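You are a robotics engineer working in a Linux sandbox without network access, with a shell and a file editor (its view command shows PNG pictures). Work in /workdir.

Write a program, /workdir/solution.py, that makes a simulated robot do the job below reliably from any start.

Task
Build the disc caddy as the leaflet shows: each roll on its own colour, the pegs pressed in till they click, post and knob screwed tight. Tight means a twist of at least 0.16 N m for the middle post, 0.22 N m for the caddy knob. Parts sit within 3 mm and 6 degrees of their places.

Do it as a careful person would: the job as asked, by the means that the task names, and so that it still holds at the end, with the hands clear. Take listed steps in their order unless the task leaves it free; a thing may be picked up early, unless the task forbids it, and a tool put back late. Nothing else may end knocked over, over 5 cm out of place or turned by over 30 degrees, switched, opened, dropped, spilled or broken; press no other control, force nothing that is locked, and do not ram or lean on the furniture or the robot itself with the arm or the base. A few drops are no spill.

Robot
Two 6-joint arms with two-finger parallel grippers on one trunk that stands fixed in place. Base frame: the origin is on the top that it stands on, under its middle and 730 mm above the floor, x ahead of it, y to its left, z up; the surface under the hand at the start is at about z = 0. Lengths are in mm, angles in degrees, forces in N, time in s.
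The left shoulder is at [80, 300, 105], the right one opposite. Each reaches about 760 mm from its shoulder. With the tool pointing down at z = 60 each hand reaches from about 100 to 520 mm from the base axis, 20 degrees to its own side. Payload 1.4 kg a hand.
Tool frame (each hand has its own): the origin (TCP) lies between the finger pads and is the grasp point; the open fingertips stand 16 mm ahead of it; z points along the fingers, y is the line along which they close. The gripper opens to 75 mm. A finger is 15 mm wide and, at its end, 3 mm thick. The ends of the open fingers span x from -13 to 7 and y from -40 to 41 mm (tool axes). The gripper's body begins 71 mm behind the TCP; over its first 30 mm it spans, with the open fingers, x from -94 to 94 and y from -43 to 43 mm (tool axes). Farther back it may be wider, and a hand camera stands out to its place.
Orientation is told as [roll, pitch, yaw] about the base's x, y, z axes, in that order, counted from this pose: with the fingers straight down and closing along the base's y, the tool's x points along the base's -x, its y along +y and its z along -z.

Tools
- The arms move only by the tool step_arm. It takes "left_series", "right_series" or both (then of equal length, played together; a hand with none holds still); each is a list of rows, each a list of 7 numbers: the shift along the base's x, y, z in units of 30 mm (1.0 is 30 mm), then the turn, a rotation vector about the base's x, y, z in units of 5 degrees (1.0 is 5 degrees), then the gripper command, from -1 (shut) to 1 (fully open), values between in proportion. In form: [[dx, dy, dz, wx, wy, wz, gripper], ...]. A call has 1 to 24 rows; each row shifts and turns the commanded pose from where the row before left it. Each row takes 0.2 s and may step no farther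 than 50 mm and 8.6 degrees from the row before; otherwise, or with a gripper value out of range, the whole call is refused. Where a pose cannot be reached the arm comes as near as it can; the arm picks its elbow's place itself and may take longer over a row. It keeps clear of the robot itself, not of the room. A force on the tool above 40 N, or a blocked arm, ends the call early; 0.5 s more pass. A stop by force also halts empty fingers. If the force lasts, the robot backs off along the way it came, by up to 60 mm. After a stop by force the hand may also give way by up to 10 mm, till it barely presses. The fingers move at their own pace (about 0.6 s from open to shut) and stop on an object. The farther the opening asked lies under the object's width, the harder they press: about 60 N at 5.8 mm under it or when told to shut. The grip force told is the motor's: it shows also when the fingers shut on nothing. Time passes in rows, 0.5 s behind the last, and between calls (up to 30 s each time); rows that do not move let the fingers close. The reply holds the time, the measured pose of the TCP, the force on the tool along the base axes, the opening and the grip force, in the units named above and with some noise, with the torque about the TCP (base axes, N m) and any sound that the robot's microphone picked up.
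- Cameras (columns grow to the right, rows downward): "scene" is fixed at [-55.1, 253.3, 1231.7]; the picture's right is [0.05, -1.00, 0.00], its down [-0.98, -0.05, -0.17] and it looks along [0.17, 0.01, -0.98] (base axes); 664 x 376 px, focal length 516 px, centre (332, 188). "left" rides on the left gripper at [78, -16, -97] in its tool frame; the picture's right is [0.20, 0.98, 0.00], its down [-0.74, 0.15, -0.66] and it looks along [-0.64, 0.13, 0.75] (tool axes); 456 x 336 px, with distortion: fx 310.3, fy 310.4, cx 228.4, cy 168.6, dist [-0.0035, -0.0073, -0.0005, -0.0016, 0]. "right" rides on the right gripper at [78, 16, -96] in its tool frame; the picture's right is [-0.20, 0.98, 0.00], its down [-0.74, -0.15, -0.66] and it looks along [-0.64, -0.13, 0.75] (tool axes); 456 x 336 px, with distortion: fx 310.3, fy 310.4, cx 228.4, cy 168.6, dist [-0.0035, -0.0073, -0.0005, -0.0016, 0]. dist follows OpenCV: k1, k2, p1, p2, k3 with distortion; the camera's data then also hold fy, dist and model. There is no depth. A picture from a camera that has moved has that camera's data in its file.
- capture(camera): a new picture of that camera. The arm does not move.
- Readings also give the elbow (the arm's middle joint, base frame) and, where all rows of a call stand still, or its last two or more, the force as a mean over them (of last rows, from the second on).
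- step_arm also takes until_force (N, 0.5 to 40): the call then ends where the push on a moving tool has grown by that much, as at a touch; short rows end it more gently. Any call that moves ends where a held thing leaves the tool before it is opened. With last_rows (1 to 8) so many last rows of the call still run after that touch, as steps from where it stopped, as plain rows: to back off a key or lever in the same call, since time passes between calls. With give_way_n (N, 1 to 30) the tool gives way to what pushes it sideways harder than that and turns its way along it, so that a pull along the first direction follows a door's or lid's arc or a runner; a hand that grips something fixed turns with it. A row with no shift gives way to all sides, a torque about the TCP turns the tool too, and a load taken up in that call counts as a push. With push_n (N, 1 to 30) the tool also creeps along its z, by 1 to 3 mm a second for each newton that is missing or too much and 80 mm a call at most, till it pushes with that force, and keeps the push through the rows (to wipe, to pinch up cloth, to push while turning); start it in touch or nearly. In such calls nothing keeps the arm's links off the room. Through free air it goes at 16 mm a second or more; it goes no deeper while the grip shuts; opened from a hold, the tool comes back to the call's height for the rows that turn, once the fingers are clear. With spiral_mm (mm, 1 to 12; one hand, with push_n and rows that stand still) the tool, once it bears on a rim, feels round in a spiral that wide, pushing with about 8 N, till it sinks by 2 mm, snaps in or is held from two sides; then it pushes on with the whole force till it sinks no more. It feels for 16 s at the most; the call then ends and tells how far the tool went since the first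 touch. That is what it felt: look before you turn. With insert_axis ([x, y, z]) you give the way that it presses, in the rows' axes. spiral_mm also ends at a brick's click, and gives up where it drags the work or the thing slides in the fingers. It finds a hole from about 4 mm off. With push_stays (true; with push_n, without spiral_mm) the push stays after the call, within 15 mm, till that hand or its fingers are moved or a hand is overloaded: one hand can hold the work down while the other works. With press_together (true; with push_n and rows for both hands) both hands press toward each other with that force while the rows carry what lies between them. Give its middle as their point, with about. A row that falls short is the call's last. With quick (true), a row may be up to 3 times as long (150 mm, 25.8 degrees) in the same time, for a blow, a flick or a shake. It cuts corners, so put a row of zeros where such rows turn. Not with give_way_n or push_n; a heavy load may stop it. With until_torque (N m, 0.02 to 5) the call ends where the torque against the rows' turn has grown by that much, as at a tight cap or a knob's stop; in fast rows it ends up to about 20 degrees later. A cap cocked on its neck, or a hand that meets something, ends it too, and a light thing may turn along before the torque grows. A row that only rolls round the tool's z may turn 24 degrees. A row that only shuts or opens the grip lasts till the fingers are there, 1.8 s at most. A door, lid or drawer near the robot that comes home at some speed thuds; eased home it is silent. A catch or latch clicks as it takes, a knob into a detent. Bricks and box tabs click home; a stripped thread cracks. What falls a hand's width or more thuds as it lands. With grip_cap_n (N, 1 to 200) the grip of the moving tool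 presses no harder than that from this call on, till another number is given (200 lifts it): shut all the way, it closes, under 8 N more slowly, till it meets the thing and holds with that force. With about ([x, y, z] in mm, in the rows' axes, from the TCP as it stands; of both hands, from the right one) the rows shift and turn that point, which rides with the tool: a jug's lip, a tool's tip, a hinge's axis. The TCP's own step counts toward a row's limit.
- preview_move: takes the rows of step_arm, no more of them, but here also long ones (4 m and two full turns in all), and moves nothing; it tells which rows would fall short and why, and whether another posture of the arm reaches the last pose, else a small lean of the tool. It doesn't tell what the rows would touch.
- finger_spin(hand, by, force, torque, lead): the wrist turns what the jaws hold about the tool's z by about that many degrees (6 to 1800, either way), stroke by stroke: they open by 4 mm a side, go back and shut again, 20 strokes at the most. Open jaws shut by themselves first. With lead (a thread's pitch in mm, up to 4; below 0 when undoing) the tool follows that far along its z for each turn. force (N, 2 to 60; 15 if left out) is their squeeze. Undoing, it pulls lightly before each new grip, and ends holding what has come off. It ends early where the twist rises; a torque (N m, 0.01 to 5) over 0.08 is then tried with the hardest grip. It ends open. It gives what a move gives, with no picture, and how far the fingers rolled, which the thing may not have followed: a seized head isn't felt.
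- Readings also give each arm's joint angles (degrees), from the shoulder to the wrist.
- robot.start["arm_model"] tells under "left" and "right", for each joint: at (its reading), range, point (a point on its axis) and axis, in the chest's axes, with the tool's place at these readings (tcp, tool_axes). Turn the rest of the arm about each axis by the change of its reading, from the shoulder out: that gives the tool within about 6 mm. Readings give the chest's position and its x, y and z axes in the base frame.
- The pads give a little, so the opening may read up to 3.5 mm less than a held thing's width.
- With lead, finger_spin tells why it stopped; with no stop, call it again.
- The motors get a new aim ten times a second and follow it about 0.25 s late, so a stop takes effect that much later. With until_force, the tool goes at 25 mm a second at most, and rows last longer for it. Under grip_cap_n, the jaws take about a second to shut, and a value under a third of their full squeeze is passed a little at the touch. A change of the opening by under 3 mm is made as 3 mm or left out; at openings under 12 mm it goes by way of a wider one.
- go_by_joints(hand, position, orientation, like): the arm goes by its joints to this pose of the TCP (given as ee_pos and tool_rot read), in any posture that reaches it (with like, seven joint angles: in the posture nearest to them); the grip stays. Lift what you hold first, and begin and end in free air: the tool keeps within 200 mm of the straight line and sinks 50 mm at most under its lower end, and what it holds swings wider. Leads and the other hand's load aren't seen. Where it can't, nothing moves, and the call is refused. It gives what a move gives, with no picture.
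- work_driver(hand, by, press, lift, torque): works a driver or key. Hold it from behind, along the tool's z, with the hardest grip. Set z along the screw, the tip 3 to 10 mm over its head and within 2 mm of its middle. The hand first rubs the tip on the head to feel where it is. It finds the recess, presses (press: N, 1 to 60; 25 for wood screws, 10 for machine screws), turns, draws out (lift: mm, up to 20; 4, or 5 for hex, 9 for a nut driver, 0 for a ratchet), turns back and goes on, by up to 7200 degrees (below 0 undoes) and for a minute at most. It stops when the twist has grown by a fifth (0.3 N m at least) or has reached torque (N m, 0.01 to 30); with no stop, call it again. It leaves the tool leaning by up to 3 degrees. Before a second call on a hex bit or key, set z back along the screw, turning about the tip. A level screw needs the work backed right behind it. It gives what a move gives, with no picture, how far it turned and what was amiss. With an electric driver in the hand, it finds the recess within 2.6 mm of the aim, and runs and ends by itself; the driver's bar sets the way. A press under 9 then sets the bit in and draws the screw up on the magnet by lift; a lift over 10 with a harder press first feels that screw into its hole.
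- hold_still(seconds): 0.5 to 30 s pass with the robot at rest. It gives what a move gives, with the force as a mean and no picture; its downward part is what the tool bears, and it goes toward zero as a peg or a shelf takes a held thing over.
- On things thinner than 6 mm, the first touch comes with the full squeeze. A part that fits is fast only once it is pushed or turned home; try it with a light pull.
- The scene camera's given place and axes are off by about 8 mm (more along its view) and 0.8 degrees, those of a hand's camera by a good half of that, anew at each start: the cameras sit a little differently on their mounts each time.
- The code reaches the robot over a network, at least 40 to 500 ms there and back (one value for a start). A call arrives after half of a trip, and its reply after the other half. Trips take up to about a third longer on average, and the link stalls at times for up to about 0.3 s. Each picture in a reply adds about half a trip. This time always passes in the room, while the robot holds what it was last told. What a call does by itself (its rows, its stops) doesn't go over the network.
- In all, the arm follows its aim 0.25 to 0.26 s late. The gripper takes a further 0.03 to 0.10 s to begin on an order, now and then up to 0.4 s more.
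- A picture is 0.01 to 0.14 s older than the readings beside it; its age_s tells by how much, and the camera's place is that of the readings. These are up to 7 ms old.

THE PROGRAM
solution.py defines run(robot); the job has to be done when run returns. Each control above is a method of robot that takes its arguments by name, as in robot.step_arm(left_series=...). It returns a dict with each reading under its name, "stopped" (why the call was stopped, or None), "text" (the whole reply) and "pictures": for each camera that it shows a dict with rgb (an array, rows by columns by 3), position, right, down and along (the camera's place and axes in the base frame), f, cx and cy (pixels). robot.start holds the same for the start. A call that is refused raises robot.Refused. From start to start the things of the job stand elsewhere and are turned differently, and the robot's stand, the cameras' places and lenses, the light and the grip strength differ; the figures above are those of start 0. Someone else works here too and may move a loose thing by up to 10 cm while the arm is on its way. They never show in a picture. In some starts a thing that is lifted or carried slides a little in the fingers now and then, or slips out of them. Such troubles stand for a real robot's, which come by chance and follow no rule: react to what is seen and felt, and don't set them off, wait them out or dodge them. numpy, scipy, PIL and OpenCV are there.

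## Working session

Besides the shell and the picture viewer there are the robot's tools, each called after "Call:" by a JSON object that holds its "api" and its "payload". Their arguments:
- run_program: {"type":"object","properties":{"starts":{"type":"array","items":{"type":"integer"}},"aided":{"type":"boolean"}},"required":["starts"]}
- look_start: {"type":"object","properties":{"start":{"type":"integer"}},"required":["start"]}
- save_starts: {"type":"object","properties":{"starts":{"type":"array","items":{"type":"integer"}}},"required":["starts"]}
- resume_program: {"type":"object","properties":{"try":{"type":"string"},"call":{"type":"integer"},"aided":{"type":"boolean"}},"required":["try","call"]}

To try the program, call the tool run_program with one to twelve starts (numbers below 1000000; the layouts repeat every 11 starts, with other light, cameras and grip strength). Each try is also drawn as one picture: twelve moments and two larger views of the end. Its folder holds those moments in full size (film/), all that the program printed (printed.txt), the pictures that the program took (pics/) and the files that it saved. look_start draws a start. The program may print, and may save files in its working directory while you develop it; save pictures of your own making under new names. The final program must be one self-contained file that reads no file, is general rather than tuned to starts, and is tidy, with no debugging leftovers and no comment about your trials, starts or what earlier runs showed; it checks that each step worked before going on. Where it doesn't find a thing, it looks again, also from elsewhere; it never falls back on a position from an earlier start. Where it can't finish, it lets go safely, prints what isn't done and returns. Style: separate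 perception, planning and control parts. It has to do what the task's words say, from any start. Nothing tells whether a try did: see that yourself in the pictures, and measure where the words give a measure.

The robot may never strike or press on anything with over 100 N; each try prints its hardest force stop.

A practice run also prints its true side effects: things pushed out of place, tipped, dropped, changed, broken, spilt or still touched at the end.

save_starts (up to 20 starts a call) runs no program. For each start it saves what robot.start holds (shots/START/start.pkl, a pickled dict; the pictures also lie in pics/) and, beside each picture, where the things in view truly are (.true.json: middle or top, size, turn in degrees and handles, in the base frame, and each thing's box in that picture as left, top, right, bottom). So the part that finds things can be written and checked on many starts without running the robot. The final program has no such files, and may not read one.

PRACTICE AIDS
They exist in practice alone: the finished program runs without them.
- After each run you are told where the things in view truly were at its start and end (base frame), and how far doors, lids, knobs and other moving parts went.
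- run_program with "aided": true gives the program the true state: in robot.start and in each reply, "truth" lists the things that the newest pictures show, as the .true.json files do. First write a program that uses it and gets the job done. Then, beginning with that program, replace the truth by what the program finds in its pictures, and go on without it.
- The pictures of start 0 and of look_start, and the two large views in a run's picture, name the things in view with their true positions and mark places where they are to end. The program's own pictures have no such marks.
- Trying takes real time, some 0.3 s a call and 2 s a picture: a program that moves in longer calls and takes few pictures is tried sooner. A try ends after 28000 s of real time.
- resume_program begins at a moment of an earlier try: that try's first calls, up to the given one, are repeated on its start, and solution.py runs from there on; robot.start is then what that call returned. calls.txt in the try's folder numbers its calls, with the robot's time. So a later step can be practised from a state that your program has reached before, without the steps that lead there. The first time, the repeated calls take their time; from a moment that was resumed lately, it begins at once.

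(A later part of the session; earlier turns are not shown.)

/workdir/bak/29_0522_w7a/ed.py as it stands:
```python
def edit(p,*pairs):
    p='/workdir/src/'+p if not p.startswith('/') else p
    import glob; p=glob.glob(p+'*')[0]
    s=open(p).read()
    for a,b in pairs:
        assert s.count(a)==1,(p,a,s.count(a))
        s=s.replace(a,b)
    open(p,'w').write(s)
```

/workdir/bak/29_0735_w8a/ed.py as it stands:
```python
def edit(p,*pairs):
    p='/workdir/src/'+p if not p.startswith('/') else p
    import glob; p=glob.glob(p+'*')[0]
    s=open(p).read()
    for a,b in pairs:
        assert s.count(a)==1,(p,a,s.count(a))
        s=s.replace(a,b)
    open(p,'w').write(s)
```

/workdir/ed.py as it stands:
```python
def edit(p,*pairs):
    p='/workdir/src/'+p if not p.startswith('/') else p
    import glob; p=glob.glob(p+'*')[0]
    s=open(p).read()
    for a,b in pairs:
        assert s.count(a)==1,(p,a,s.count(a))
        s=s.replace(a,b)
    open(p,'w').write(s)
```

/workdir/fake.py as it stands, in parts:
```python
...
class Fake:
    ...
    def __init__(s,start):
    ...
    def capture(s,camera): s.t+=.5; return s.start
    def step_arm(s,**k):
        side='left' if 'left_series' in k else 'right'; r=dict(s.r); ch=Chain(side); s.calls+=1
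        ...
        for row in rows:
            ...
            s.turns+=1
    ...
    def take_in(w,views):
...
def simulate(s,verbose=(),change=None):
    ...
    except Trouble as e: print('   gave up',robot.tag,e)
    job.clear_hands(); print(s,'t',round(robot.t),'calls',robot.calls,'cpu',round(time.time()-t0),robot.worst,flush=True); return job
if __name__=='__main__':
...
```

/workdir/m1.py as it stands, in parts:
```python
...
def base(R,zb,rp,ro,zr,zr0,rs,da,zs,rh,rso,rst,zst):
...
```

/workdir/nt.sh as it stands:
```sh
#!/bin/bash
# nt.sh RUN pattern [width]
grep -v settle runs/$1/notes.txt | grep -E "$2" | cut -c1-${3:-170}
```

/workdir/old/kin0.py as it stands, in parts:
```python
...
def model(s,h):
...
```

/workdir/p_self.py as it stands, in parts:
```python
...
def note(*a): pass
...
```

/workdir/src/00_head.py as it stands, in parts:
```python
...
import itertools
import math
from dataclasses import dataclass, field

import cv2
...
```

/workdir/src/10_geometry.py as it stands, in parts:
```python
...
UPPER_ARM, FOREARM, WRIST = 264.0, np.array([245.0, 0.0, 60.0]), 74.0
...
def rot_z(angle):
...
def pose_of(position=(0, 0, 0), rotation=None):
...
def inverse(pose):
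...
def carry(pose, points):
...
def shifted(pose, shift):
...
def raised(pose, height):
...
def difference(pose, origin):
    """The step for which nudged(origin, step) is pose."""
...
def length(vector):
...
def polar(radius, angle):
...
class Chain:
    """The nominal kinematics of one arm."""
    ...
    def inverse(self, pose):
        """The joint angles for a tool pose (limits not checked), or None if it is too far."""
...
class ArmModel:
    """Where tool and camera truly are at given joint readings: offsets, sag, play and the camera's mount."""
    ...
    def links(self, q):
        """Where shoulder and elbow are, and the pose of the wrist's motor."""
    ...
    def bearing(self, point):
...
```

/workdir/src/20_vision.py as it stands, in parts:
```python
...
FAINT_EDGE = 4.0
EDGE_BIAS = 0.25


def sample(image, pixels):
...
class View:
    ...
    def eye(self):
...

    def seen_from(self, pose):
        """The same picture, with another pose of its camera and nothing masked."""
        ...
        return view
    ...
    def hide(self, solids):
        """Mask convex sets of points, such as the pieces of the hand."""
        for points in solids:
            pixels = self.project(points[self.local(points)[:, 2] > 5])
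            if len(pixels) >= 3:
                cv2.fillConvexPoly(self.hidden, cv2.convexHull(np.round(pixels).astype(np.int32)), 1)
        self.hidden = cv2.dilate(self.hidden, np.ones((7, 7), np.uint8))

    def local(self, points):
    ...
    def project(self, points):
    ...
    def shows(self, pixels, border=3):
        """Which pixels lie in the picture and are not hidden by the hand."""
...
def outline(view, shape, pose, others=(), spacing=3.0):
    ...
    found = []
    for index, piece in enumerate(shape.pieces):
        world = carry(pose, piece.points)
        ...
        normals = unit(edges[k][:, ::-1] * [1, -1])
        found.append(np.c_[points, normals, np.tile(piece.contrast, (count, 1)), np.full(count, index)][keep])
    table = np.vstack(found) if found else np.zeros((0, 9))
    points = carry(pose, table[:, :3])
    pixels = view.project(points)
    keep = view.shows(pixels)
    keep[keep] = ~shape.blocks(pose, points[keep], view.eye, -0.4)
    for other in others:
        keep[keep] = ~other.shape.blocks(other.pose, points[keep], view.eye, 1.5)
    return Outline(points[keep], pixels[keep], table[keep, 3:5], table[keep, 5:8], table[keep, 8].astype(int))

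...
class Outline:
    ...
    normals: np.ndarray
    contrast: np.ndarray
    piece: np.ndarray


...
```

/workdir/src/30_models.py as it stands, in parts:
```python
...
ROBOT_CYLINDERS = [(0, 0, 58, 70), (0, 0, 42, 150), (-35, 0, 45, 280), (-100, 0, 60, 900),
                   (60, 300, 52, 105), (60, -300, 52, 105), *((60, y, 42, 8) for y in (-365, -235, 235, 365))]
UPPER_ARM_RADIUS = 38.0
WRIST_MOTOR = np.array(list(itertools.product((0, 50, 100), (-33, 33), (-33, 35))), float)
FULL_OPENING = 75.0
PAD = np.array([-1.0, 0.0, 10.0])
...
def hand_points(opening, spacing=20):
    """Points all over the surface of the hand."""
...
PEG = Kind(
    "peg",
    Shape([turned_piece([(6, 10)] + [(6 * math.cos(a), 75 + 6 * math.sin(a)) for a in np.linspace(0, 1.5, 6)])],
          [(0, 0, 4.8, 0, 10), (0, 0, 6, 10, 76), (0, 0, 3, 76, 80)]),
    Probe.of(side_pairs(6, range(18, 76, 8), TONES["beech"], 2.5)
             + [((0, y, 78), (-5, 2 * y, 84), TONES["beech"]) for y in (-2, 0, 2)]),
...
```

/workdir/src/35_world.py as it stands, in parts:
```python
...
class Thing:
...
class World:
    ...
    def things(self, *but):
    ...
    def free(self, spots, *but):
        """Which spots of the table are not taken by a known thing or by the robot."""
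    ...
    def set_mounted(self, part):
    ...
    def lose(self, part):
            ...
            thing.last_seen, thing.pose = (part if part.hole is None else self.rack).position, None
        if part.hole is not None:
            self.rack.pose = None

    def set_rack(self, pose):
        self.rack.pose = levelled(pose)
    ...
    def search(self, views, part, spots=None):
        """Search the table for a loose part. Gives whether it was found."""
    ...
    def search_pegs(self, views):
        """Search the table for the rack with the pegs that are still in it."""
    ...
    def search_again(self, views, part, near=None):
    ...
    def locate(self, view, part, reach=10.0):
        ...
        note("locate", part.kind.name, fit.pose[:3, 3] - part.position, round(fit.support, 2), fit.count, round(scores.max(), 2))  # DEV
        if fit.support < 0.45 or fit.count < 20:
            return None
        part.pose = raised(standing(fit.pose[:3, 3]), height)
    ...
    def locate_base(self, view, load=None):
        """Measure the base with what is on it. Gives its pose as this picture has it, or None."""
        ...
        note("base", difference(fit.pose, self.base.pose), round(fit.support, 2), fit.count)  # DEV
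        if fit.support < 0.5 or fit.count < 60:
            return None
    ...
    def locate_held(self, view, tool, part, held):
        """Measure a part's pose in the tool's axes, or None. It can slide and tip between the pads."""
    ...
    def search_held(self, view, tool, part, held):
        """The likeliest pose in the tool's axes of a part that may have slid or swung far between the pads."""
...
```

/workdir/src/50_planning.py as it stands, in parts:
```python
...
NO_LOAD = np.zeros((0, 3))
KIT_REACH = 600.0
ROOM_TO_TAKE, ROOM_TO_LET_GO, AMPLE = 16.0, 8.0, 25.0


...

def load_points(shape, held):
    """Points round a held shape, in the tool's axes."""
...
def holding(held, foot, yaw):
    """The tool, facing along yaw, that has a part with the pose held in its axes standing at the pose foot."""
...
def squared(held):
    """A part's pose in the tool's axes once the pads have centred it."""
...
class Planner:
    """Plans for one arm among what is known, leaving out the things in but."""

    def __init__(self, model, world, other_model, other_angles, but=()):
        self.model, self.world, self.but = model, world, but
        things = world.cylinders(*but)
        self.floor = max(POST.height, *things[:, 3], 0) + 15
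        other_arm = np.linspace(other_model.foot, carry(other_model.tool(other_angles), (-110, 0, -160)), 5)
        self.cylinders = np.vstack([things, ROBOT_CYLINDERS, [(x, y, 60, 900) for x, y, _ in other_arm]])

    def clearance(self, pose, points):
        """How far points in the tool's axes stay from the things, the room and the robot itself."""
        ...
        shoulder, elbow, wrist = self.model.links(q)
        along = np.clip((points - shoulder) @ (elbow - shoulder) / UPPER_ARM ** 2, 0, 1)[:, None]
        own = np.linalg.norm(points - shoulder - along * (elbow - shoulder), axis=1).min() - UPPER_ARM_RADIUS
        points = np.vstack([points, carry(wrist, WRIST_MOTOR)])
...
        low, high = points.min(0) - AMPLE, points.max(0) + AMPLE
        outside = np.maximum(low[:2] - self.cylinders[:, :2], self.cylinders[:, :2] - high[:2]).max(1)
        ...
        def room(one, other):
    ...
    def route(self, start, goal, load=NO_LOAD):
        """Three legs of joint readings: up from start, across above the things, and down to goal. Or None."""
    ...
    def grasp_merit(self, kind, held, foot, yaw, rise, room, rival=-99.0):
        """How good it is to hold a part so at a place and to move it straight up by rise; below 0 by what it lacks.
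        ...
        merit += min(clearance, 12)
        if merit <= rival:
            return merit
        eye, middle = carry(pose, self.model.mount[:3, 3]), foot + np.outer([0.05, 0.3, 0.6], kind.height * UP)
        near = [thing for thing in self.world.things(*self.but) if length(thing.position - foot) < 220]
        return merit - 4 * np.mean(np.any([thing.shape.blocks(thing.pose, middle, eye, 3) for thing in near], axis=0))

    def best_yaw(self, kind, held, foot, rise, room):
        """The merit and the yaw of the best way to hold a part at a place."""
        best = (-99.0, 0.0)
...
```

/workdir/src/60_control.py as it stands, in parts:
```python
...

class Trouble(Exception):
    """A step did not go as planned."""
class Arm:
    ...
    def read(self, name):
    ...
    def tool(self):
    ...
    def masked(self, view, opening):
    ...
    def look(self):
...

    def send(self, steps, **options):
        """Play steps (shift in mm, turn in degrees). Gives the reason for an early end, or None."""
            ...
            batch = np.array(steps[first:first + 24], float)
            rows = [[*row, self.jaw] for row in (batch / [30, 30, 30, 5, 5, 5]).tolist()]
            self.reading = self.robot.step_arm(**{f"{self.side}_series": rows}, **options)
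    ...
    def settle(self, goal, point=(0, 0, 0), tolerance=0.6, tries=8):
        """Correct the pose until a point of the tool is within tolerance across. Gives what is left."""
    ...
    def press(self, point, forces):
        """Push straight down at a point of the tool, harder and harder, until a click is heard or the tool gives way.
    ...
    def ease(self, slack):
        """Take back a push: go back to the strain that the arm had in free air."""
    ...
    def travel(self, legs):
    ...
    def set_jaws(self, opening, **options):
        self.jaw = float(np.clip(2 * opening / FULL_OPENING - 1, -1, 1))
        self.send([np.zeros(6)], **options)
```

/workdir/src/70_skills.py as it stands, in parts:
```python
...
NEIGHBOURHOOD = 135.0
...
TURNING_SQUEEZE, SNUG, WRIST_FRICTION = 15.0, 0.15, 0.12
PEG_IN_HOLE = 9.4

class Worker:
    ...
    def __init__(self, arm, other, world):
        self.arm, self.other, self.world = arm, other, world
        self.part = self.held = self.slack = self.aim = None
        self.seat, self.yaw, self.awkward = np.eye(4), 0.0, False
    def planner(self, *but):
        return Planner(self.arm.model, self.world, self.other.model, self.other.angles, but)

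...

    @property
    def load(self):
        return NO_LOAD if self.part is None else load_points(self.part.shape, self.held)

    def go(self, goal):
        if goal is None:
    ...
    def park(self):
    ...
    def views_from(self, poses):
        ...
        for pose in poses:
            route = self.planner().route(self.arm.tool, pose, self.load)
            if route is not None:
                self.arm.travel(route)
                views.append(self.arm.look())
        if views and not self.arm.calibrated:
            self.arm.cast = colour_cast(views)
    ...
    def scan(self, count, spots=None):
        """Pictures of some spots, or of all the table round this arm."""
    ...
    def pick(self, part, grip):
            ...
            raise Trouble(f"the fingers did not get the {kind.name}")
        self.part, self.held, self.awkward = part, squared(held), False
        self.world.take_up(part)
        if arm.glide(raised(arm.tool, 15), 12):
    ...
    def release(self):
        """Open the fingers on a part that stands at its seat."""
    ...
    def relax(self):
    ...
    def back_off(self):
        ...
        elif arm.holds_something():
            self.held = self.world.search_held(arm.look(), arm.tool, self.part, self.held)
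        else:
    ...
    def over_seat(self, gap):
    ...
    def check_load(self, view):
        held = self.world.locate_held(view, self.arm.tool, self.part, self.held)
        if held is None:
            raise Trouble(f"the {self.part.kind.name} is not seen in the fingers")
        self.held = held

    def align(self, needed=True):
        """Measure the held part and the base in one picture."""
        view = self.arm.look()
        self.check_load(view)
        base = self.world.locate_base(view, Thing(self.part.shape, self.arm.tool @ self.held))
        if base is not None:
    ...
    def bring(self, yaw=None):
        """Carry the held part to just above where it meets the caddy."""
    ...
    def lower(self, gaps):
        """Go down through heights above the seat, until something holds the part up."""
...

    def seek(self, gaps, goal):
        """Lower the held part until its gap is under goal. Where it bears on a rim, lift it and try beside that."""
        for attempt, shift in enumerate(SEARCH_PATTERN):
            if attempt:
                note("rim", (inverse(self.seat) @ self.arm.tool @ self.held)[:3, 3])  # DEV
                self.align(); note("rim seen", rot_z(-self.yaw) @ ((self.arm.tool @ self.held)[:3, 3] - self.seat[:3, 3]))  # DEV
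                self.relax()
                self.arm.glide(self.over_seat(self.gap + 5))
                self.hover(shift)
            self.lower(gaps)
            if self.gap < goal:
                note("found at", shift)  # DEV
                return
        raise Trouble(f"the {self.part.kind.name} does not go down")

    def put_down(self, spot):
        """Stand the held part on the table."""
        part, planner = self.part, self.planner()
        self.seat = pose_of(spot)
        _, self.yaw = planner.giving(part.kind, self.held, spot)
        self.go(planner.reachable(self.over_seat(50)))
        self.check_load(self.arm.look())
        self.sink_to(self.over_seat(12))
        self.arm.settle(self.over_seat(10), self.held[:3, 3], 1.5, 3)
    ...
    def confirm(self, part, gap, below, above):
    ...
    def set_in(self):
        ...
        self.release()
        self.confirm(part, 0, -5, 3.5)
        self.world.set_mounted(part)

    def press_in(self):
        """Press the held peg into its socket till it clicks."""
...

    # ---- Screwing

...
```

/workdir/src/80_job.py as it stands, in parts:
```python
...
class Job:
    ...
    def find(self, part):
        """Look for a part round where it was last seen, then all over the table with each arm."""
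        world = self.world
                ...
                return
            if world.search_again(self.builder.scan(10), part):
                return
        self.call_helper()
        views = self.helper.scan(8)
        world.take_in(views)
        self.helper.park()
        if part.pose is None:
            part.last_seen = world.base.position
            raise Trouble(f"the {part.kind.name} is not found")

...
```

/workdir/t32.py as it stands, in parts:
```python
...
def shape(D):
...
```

View /workdir/tmp/a.png

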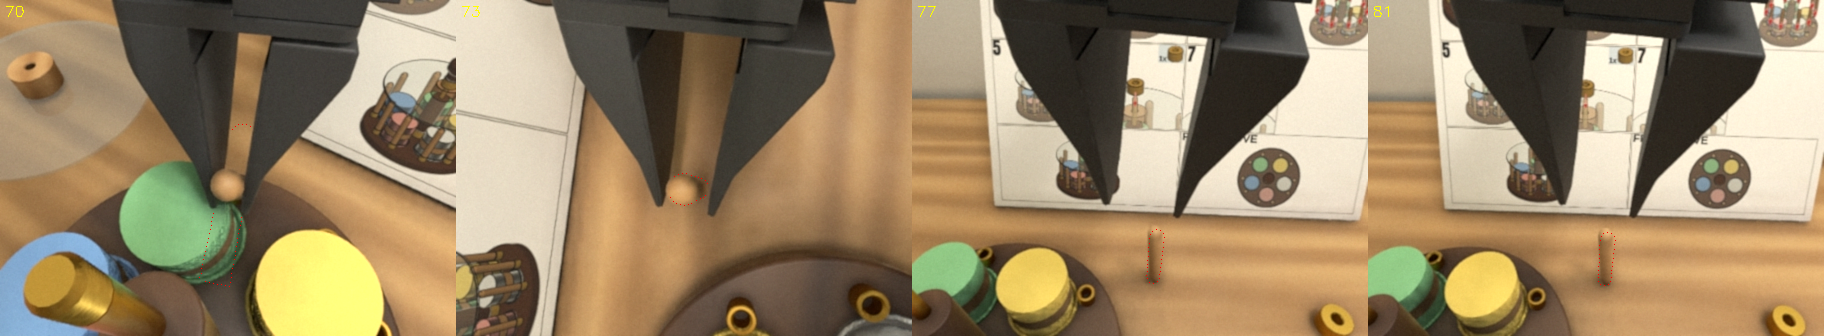

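```bash
cd /workdir && cat runs/04[2]*/notes.txt runs/035*/notes.txt | grep '\] locate ' | awk '{s=$(NF-2)+$NF; if (s<1.02) print s, $5, $(NF-2), $(NF-1), $NF}' | sort -n | tr '\n' ';'
cat > e3.py <<'EOF'
from ed import edit
edit('00',("import math\n","import math\nimport re\n"))
edit('20',("    keep = view.shows(pixels)\n    keep[keep] = ~shape","    keep = view.shows(pixels) & (view.local(points)[:, 2] > NEAREST)\n    keep[keep] = ~shape"),
("EDGE_BIAS = 0.25\n","EDGE_BIAS = 0.25\nNEAREST = 75.0\n"),
('''        self.hidden = cv2.dilate(self.hidden, np.ones((7, 7), np.uint8))
''','''        self.hidden |= cv2.dilate(mask, np.ones((7, 7), np.uint8))
'''),
('''        for points in solids:
            pixels = self.project(points[self.local(points)[:, 2] > 5])''','''        mask = np.zeros_like(self.hidden)
        for points in solids:
            pixels = self.project(points[self.local(points)[:, 2] > 5])'''),
("cv2.fillConvexPoly(self.hidden,","cv2.fillConvexPoly(mask,"),
('''    def seen_from(self, pose):''','''    def without(self, things):
        """The same picture, with some things masked."""
        view = copy.copy(self)
        view.hidden = self.hidden.copy()
        view.hide(carry(thing.pose, piece.points) for thing in things for piece in thing.shape.pieces)
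        return view

    def seen_from(self, pose):'''),
("        found.append(np.c_[points, normals, np.tile(piece.contrast, (count, 1)), np.full(count, index)][keep])","        found.append(np.c_[points, normals, np.tile(piece.contrast, (count, 1))][keep])"),
("    for index, piece in enumerate(shape.pieces):","    for piece in shape.pieces:"),
("np.zeros((0, 9))","np.zeros((0, 8))"),
("table[keep, 5:8], table[keep, 8].astype(int))","table[keep, 5:8])"),
("    contrast: np.ndarray\n    piece: np.ndarray\n","    contrast: np.ndarray\n"))
edit('35',("        if fit.support < 0.45 or fit.count < 20:\n","        if fit.support + scores.max() < 0.75 or fit.count < 12:\n"),
("        if fit.support < 0.5 or fit.count < 60:","        if fit.support < 0.5 or fit.count < 40:"),
('''        if part.hole is not None:
            return self.search_pegs(views)
        return self.search(views, part, None''','''        if part.hole is not None:
            return self.search_pegs(views)
        views = [view.without(self.things(part, self.lid)) for view in views]
        return self.search(views, part, None'''))
edit('50',('''    def __init__(self, model, world, other_model, other_angles, but=()):
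        self.model, self.world, self.but = model, world, but
''','''    def __init__(self, arm, other, world, but=()):
        self.model, self.allows, self.world, self.but = arm.model, arm.allows, world, but
'''),
('''        other_arm = np.linspace(other_model.foot, carry(other_model.tool(other_angles), (-110, 0, -160)), 5)
''','''        self.other_upper_arm = other.model.links(other.angles)[:2]
        other_arm = np.linspace(other.model.foot, carry(other.tool, (-110, 0, -160)), 5)
'''),
('''        along = np.clip((points - shoulder) @ (elbow - shoulder) / UPPER_ARM ** 2, 0, 1)[:, None]
        own = np.linalg.norm(points - shoulder - along * (elbow - shoulder), axis=1).min() - UPPER_ARM_RADIUS
        points = np.vstack([points, carry(wrist, WRIST_MOTOR)])
        least = min(own, self.world.room.clearance(points), AMPLE)
''','''        own = distance_from_link(points, shoulder, elbow) - UPPER_ARM_RADIUS
        points = np.vstack([points, carry(wrist, WRIST_MOTOR)])
        other = distance_from_link(points, *self.other_upper_arm) - UPPER_ARM_RADIUS - BETWEEN_ARMS
        least = min(own, other, self.world.room.clearance(points), AMPLE)
'''),
("KIT_REACH = 600.0\n","KIT_REACH = 600.0\nBETWEEN_ARMS, SELF_GUARD = 65.0, 85.0\n"),
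('''def load_points(shape, held):''','''def distance_from_link(points, start, end):
    along = np.clip((points - start) @ (end - start) / length(end - start) ** 2, 0, 1)[:, None]
    return np.linalg.norm(points - start - along * (end - start), axis=1).min()


def near_robot(points):
    """Whether points come so near the robot's fixed parts that its own guard may stop them."""
    return any(((np.hypot(points[:, 0] - x, points[:, 1] - y) < radius + SELF_GUARD) & (points[:, 2] < top + SELF_GUARD)).any()
               for x, y, radius, top in ROBOT_CYLINDERS if top > 50)


def load_points(shape, held):'''),
('''        if merit <= rival:
            return merit
        eye, middle''','''        if merit <= rival:
            return merit
        if near_robot(carry(pose, hand_points(FULL_OPENING))):
            closer = shifted(pose, -polar(3, self.model.bearing(foot)))
            depth = 18 if kind is PEG and room == ROOM_TO_LET_GO else 4
            if not self.allows([raised(closer, rise + 20), raised(closer, -depth)], kind.grip_width + room):
                return -2.0
        eye, middle'''))
edit('60',('''    def send(self, steps, **options):''','''    def allows(self, tools, opening):
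        """Whether the robot's guard against meeting itself lets the tool have these poses."""
        via = shifted(tools[0], polar(120, self.model.bearing(tools[0][:3, 3])))
        angles = [self.model.angles(tool) for tool in tools]
        if any(q is None for q in angles):
            return False
        poses = [self.command, via, *map(self.chain.forward, angles)]
        rows = [[*(difference(after, before) / ROW_UNITS).tolist(), jaw_value(opening)]
                for before, after in zip(poses, poses[1:])]
        text = self.robot.preview_move(**{f"{self.side}_series": rows})["text"]
        short = re.search(r"fall short: row ([\\d, ]+)", text)
        return short is None or short[1].strip() == "1" or "would meet" not in text

    def send(self, steps, **options):'''),
("(batch / [30, 30, 30, 5, 5, 5]).tolist()","(batch / ROW_UNITS).tolist()"),
("        self.jaw = float(np.clip(2 * opening / FULL_OPENING - 1, -1, 1))","        self.jaw = jaw_value(opening)"),
('''class Trouble(Exception):''','''ROW_UNITS = np.array([30, 30, 30, 5, 5, 5])


def jaw_value(opening):
    return float(np.clip(2 * opening / FULL_OPENING - 1, -1, 1))


class Trouble(Exception):'''))
edit('70',("Planner(self.arm.model, self.world, self.other.model, self.other.angles, but)","Planner(self.arm, self.other, self.world, but)"),
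("self.part = self.held = self.slack = self.aim = None","self.part = self.held = self.gripped = self.slack = self.aim = None"),
('''            route = self.planner().route(self.arm.tool, pose, self.load)
            if route is not None:
                self.arm.travel(route)
                views.append(self.arm.look())
''','''            try:
                self.arm.travel(self.planner().route(self.arm.tool, pose, self.load))
            except Trouble:
                continue
            views.append(self.arm.look().without([] if self.part is None else [self.carried]))
'''),
('''    def go(self, goal):''','''    @property
    def carried(self):
        return Thing(self.part.shape, self.arm.tool @ self.held)

    def go(self, goal):'''),
("self.world.locate_base(view, Thing(self.part.shape, self.arm.tool @ self.held))","self.world.locate_base(view, self.carried)"),
("        self.part, self.held, self.awkward = part, squared(held), False\n","        self.part, self.awkward = part, False\n        self.held = self.gripped = squared(held)\n"),
("            self.held = self.world.search_held(","            self.held = self.gripped = self.world.search_held("),
('''        held = self.world.locate_held(view, self.arm.tool, self.part, self.held)
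''','''        """Measure the held part, starting from how it was gripped or had last clearly slid."""
        held = self.world.locate_held(view, self.arm.tool, self.part, self.gripped)
'''),
('''        self.held = held

''','''        self.held = held
        if length(difference(held, self.gripped)[:3]) > 3:
            self.gripped = held

'''),
('''    def seek(self, gaps, goal):
        """Lower the held part until its gap is under goal. Where it bears on a rim, lift it and try beside that."""
''','''    def tries(self):
        """Yield with the held part over its seat; if asked for more, lift it off the rim and hover beside that."""
'''),
('''                self.align(); note("rim seen", rot_z(-self.yaw) @ ((self.arm.tool @ self.held)[:3, 3] - self.seat[:3, 3]))  # DEV
''',''),
('''            self.lower(gaps)
            if self.gap < goal:
                note("found at", shift)  # DEV
                return
        raise Trouble(f"the {self.part.kind.name} does not go down")
''','''            yield
        raise Trouble(f"the {self.part.kind.name} does not go down")

    def seek(self, gaps, goal):
        """Lower the held part until its gap is under goal."""
        for _ in self.tries():
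            self.lower(gaps)
            if self.gap < goal:
                return
'''),
("self.confirm(part, 0, -5, 3.5)","self.confirm(part, 0, -6, 8)"),
("SEARCH_PATTERN = [(0, 0), (0, 0), (1.5, 0), (-1.5, 0), (0, 1.4), (0, -1.4), (3, 0), (-3, 0)]",
 "SEARCH_PATTERN = [(0, 0), (0, 0), (-1.5, 0), (1.5, 0), (0, 1.4), (0, -1.4), (-3, 0), (3, 0), (0, 0)]"),
("PEG_IN_HOLE = 9.4","PEG_ON_RIM = 11.5"))
s=open('src/70_skills.py').read()
a=s.index('    def press_in(self):'); b=s.index('    # ---- Screwing')
s=s[:a]+'''    def press(self, forces):
        self.arm.ease(self.slack)
        self.arm.press(self.held[:3, 3], forces)
        note("pressed", (inverse(self.seat) @ self.arm.tool @ self.held)[:3, 3], self.arm.clicked or None)  # DEV

    def enter_socket(self):
        """Find the socket's hole: there a moderate push takes the peg well below the rim."""
        rim = PEG_ON_RIM
        for _ in self.tries():
            self.lower([3])
            rim = min(max(rim, self.gap), PEG_ON_RIM + 3)
            if self.gap < rim - 1:
                self.press((9, 14))
                if self.arm.clicked or self.gap < rim - 5:
                    return

    def grip_anew(self):
        """Take a fresh hold of a peg that stands in its socket, as it may have slid up between the pads."""
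        self.relax()
        self.arm.set_jaws(PEG.grip_width + ROOM_TO_LET_GO)
        self.arm.settle(self.over_seat(4), PAD, 1.0, 3)
        self.slack = self.arm.strain
        self.arm.set_jaws(0)

    def press_in(self):
        """Press the held peg into its socket till it clicks."""
        arm, part = self.arm, self.part
        self.bring()
        arm.clicked = False
        self.enter_socket()
        for attempt in range(3):
            if arm.clicked or length((self.carried.position - self.seat[:3, 3])[:2]) > 6:
                break
            if attempt:
                self.grip_anew()
            self.press(range(19, 45, 5))
        if not arm.clicked:
            raise Trouble("the peg did not click")
        self.release()
        self.world.set_mounted(part)

'''+s[b:]
open('src/70_skills.py','w').write(s)
edit('80',('''        """Look for a part round where it was last seen, then all over the table with each arm."""''','''        """Look for a part round where it was last seen, then all over the table with each arm."""'''),
('''                return
            if world.search_again(self.builder.scan(10), part):
                return
''','''                return
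        if world.search_again(self.builder.scan(10), part):
            return
'''),
('''        views = self.helper.scan(8)
        world.take_in(views)
        self.helper.park()
        if part.pose is None:
            part.last_seen = world.base.position
''','''        views = self.helper.scan(8)
        self.helper.park()
        if not world.search_again(views, part):
            part.last_seen = world.base.position
'''))
s=open('fake.py').read()
s=s.replace("    def step_arm(s,**k):","    def preview_move(s,**k): s.t+=.3; s.previews=getattr(s,'previews',0)+1; return dict(text='')\n    def step_arm(s,**k):").replace("'cpu',round","'pv',getattr(robot,'previews',0),'cpu',round")
open('fake.py','w').write(s)
EOF
python e3.py; (python fake.py 0,1,2,3,4,5 TROUBLE > tmp/f1.txt 2>&1 &  python fake.py 6,7,8,9,10 TROUBLE > tmp/f2.txt 2>&1; wait); cat tmp/f1.txt tmp/f2.txt | grep -v '  cal 8'| cut -c1-200 | head -40
```

```text
0.09 knob 0.06 6 0.03;0.17 blue 0.14 45 0.03;0.18 blue 0.11 36 0.07;0.31 white 0.31 11 0.0;0.39 white 0.33 10 0.06;0.43 white 0.41 17 0.02;0.45 white 0.39 16 0.06;0.46 white 0.46 13 0.0;0.46 white 0.46 18 0.0;0.49 blue 0.41 131 0.08;0.54 knob 0.44 47 0.1;0.67 white 0.62 23 0.05;0.68 peg 0.4 17 0.28;0.82 peg 0.32 6 0.5;0.85 peg 0.44 32 0.41;0.87 peg 0.5 8 0.37;0.89 peg 0.39 11 0.5;0.89 peg 0.41 24 0.48;0.89 post 0.89 82 0.0;0.9 peg 0.46 23 0.44;0.93 peg 0.41 31 0.52;0.94 peg 0.41 31 0.53;0.95 peg 0.45 35 0.5;0.95 peg 0.45 44 0.5;0.96 peg 0.56 20 0.4;0.98 peg 0.53 39 0.45;0.99 peg 0.51 24 0.48;1 peg 0.45 35 0.55;1 peg 0.54 35 0.46;0 t 1104 calls 444 pv 716 cpu 37 {'joint': (1.6, 'pink roll', 93), 'hand': (7.8, 'collar', 393), 'load': (8.3, 'peg', 348)}
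1 t 1320 calls 444 pv 1445 cpu 39 {'joint': (1.6, 'blue roll', 169), 'hand': (8.0, 'collar', 396), 'load': (8.1, 'peg', 220)}
2 t 1069 calls 441 pv 597 cpu 39 {'joint': (1.6, 'peg', 253), 'hand': (7.2, 'blue roll', 141), 'load': (8.1, 'peg', 236)}
3 t 1346 calls 455 pv 1464 cpu 39 {'joint': (1.8, 'peg', 298), 'hand': (7.9, 'collar', 405), 'load': (8.1, 'peg', 306)}
4 t 1346 calls 452 pv 1441 cpu 39 {'joint': (1.6, 'knob', 418), 'hand': (7.8, 'collar', 402), 'load': (8.1, 'peg', 264)}
Trouble: the collar is out of reach
    TROUBLE the collar is out of reach
Trouble: the collar is out of reach
    TROUBLE the collar is out of reach
5 t 1453 calls 465 pv 1642 cpu 98 {'joint': (1.7, 'collar', 413), 'hand': (2.3, 'collar', 408), 'load': (8.0, 'peg', 295)}
6 t 1344 calls 449 pv 1459 cpu 40 {'joint': (1.8, 'green roll', 118), 'hand': (7.9, 'collar', 401), 'load': (8.4, 'peg', 225)}
7 t 1285 calls 446 pv 1276 cpu 39 {'joint': (1.8, 'peg', 234), 'hand': (6.1, 'yellow roll', 84), 'load': (8.1, 'peg', 277)}
8 t 1449 calls 452 pv 1729 cpu 42 {'joint': (1.5, 'knob', 429), 'hand': (6.4, 'peg', 185), 'load': (7.4, 'peg', 190)}
9 t 1703 calls 518 pv 2109 cpu 54 {'joint': (1.8, 'peg', 304), 'hand': (1.5, 'knob', 472), 'load': (-8.0, 'post', 72)}
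10 t 1357 calls 455 pv 1476 cpu 41 {'joint': (1.7, 'blue roll', 154), 'hand': (6.1, 'yellow roll', 86), 'load': (8.0, 'peg', 227)}
```

```bash
cd /workdir && cat > t69.py <<'EOF'
exec(open('/workdir/dev.py').read())
import re
out=pickle.load(open('runs/043_start0/self.pkl','rb')); model=ArmModel(Chain('left'),np.eye(4)); hand=hand_points(FULL_OPENING); R=[]
C=np.array([c for c in ROBOT_CYLINDERS if c[3]>50],float)
for b,p,tw,z,poses,t in out:
    m=re.search(r"\(row (\d+): ([^;]*);",t)
    if m and 'body' in m.group(2) and int(m.group(1))>1:
        P=poses[int(m.group(1))-2]; pts=carry(P,hand)
        side=np.maximum(np.linalg.norm(pts[:,None,:2]-C[:,:2],axis=2)-C[:,2],0); over=np.maximum(pts[:,2:]-C[:,3],0); g=np.hypot(side,over)
        R.append((g.min(),b,p,tw,z,np.unravel_index(g.argmin(),g.shape)[1]))
R=np.array(R); np.set_printoptions(precision=0); print(np.percentile(R[:,0],[50,75,90,95,99,100])); print(R[np.argsort(-R[:,0])][:8]); 
for z in (12,40,62,75,90,130): print(z,np.percentile(R[R[:,4]==z,0],[50,90,100]))
EOF
python t69.py
```

```text
[18. 24. 43. 50. 58. 65.]
[[ 65. -35.  -8.  -1.  75.   4.]
 [ 62.  55.  40. -42.  12.   4.]
 [ 61.  74. -24.  15.  62.   4.]
 [ 61.  80.  -8.  -7.  75.   4.]
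 [ 61.  92.  32.  78.  12.   4.]
 [ 60.  88.  16.  72.  12.   4.]
 [ 58.  30.   0. -14.  75.   4.]
 [ 58. -65.   0.  -0.  75.   4.]]
12 [15. 49. 62.]
40 [20. 45. 57.]
62 [18. 44. 61.]
75 [16. 28. 65.]
90 [18. 24. 58.]
130 [21. 45. 52.]
```

```bash
cd /workdir && cat > e4.py <<'EOF'
from ed import edit
edit('50',('''        if near_robot(carry(pose, hand_points(FULL_OPENING))):
            closer = shifted(pose, -polar(3, self.model.bearing(foot)))
            depth = 18 if kind is PEG and room == ROOM_TO_LET_GO else 4
            if not self.allows([raised(closer, rise + 20), raised(closer, -depth)], kind.grip_width + room):
                return -2.0
''',''),
("SELF_GUARD = 65.0, 85.0","SELF_GUARD = 65.0, 65.0"),
('''def near_robot(points):
    """Whether points come so near the robot's fixed parts that its own guard may stop them."""
    return any(((np.hypot(points[:, 0] - x, points[:, 1] - y) < radius + SELF_GUARD) & (points[:, 2] < top + SELF_GUARD)).any()
               for x, y, radius, top in ROBOT_CYLINDERS if top > 50)
''','''def distance_from_cylinder(points, x, y, radius, top):
    """The least distance of some points from an upright cylinder; below 0 inside it."""
    side, over = np.hypot(points[:, 0] - x, points[:, 1] - y) - radius, points[:, 2] - top
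    gaps = np.sqrt(np.maximum(side, 0) ** 2 + np.maximum(over, 0) ** 2) + np.minimum(np.maximum(side, over), 0)
    return gaps.min(initial=np.inf)
'''),
('''            near = points[points[:, 2] < top + AMPLE]
            side, over = np.sqrt((near[:, 0] - x) ** 2 + (near[:, 1] - y) ** 2) - radius, near[:, 2] - top
            gaps = np.sqrt(np.maximum(side, 0) ** 2 + np.maximum(over, 0) ** 2) + np.minimum(np.maximum(side, over), 0)
            least = gaps.min(initial=least)
        return float(least)
''','''            least = min(least, distance_from_cylinder(points[points[:, 2] < top + AMPLE], x, y, radius, top))
        return float(least)

    def permitted(self, pose, rise, depth, opening):
        """Whether the robot's own guard lets the tool go from rise above a pose to depth below it."""
        closer = shifted(pose, -polar(3, self.model.bearing(pose[:3, 3])))
        points = carry(raised(closer, -depth), hand_points(FULL_OPENING))
        if all(distance_from_cylinder(points, *fixed) > SELF_GUARD for fixed in ROBOT_CYLINDERS if fixed[3] > 50):
            return True
        return self.allows([raised(closer, rise), raised(closer, -depth)], opening)
'''),
('''    def best_yaw(self, kind, held, foot, rise, room):
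        """The merit and the yaw of the best way to hold a part at a place."""
        best = (-99.0, 0.0)
        for yaw in self.model.bearing(foot) + np.array(sorted(range(-130, 131, 5), key=abs)):
            best = max(best, (self.grasp_merit(kind, held, foot, yaw, rise, room, best[0]), yaw))
        return best
''','''    def best_yaw(self, kind, held, foot, rise, room, depth=4.0):
        """The merit and the yaw of the best way to hold a part at a place."""
        yaws = [self.model.bearing(foot) + twist for twist in sorted(range(-130, 131, 5), key=abs)]
        while True:
            best = (-99.0, 0.0)
            for yaw in yaws:
                best = max(best, (self.grasp_merit(kind, held, foot, yaw, rise, room, best[0]), yaw))
            if best[0] < -2 or self.permitted(holding(held, pose_of(foot), best[1]), rise, depth, kind.grip_width + room):
                return best
            yaws.remove(best[1])
'''),
('''        return self.best_yaw(kind, held, foot, kind.entry + 5 if foot[2] > 1 else 15, ROOM_TO_LET_GO)
''','''        if foot[2] < 1:
            return self.best_yaw(kind, held, foot, 15, ROOM_TO_LET_GO)
        return self.best_yaw(kind, held, foot, kind.entry + 5, ROOM_TO_LET_GO, 18 if kind is PEG else 4)
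'''),
('''        runs = [list(run) for free, run in itertools.groupby(
            yaws, lambda yaw: self.grasp_merit(kind, held, foot, yaw, 2, ROOM_TO_TAKE) > 0) if free]
''','''        runs = [list(run) for good, run in itertools.groupby(yaws, free) if good]
'''),
('''        yaws = self.model.bearing(foot) + np.arange(105, -106, -7.5)
''','''        def free(yaw):
            return (self.grasp_merit(kind, held, foot, yaw, 2, ROOM_TO_TAKE) > 0
                    and self.permitted(holding(held, pose_of(foot), yaw), 2, 2, kind.grip_width + ROOM_TO_TAKE))

        yaws = self.model.bearing(foot) + np.arange(105, -106, -7.5)
'''))
EOF
python e4.py; (python fake.py 0,1,2,3,4,5 TROUBLE > tmp/f1.txt 2>&1 &  python fake.py 6,7,8,9,10 TROUBLE > tmp/f2.txt 2>&1; wait); cat tmp/f1.txt tmp/f2.txt | grep -v '  cal 8\|collar is out'| cut -c1-200 | head -40; ./nt.sh 042_start28 'CHECKPOINT (5|6|1.) ' | tr '\n' ' '; ./nt.sh 042_start33 'CHECKPOINT 15 '; ./nt.sh 042_start35 'CHECKPOINT 6 '
```

```text
0 t 911 calls 444 pv 74 cpu 38 {'joint': (1.6, 'pink roll', 93), 'hand': (7.8, 'collar', 393), 'load': (8.3, 'peg', 348)}
1 t 921 calls 444 pv 115 cpu 38 {'joint': (1.6, 'blue roll', 169), 'hand': (8.0, 'collar', 396), 'load': (8.1, 'peg', 220)}
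2 t 903 calls 441 pv 45 cpu 37 {'joint': (1.6, 'peg', 253), 'hand': (7.2, 'blue roll', 141), 'load': (8.1, 'peg', 236)}
3 t 933 calls 455 pv 88 cpu 36 {'joint': (1.8, 'peg', 298), 'hand': (7.9, 'collar', 405), 'load': (8.1, 'peg', 306)}
4 t 940 calls 452 pv 87 cpu 36 {'joint': (1.6, 'knob', 418), 'hand': (7.8, 'collar', 402), 'load': (8.1, 'peg', 264)}
5 t 996 calls 465 pv 119 cpu 101 {'joint': (1.7, 'collar', 413), 'hand': (2.3, 'collar', 408), 'load': (8.0, 'peg', 295)}
6 t 944 calls 449 pv 128 cpu 41 {'joint': (1.8, 'green roll', 118), 'hand': (7.9, 'collar', 401), 'load': (8.4, 'peg', 225)}
7 t 932 calls 446 pv 96 cpu 38 {'joint': (1.8, 'peg', 234), 'hand': (6.1, 'yellow roll', 84), 'load': (8.1, 'peg', 277)}
8 t 960 calls 452 pv 101 cpu 37 {'joint': (1.5, 'knob', 429), 'hand': (6.4, 'peg', 185), 'load': (7.4, 'peg', 190)}
9 t 1116 calls 518 pv 151 cpu 44 {'joint': (1.8, 'peg', 304), 'hand': (1.5, 'knob', 472), 'load': (-8.0, 'post', 72)}
10 t 946 calls 455 pv 104 cpu 37 {'joint': (1.7, 'blue roll', 154), 'hand': (6.1, 'yellow roll', 86), 'load': (8.0, 'peg', 227)}
[306 p65 t572] CHECKPOINT 5 call 306 [330 p71 t612] CHECKPOINT 6 call 330 [452 p92 t809] CHECKPOINT 10 call 452 [482 p97 t854] CHECKPOINT 11 call 482 [511 p102 t899] CHECKPOINT 12 call 511 [545 p105 t1007] CHECKPOINT 15 call 545
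[300 p64 t502] CHECKPOINT 6 call 300
```

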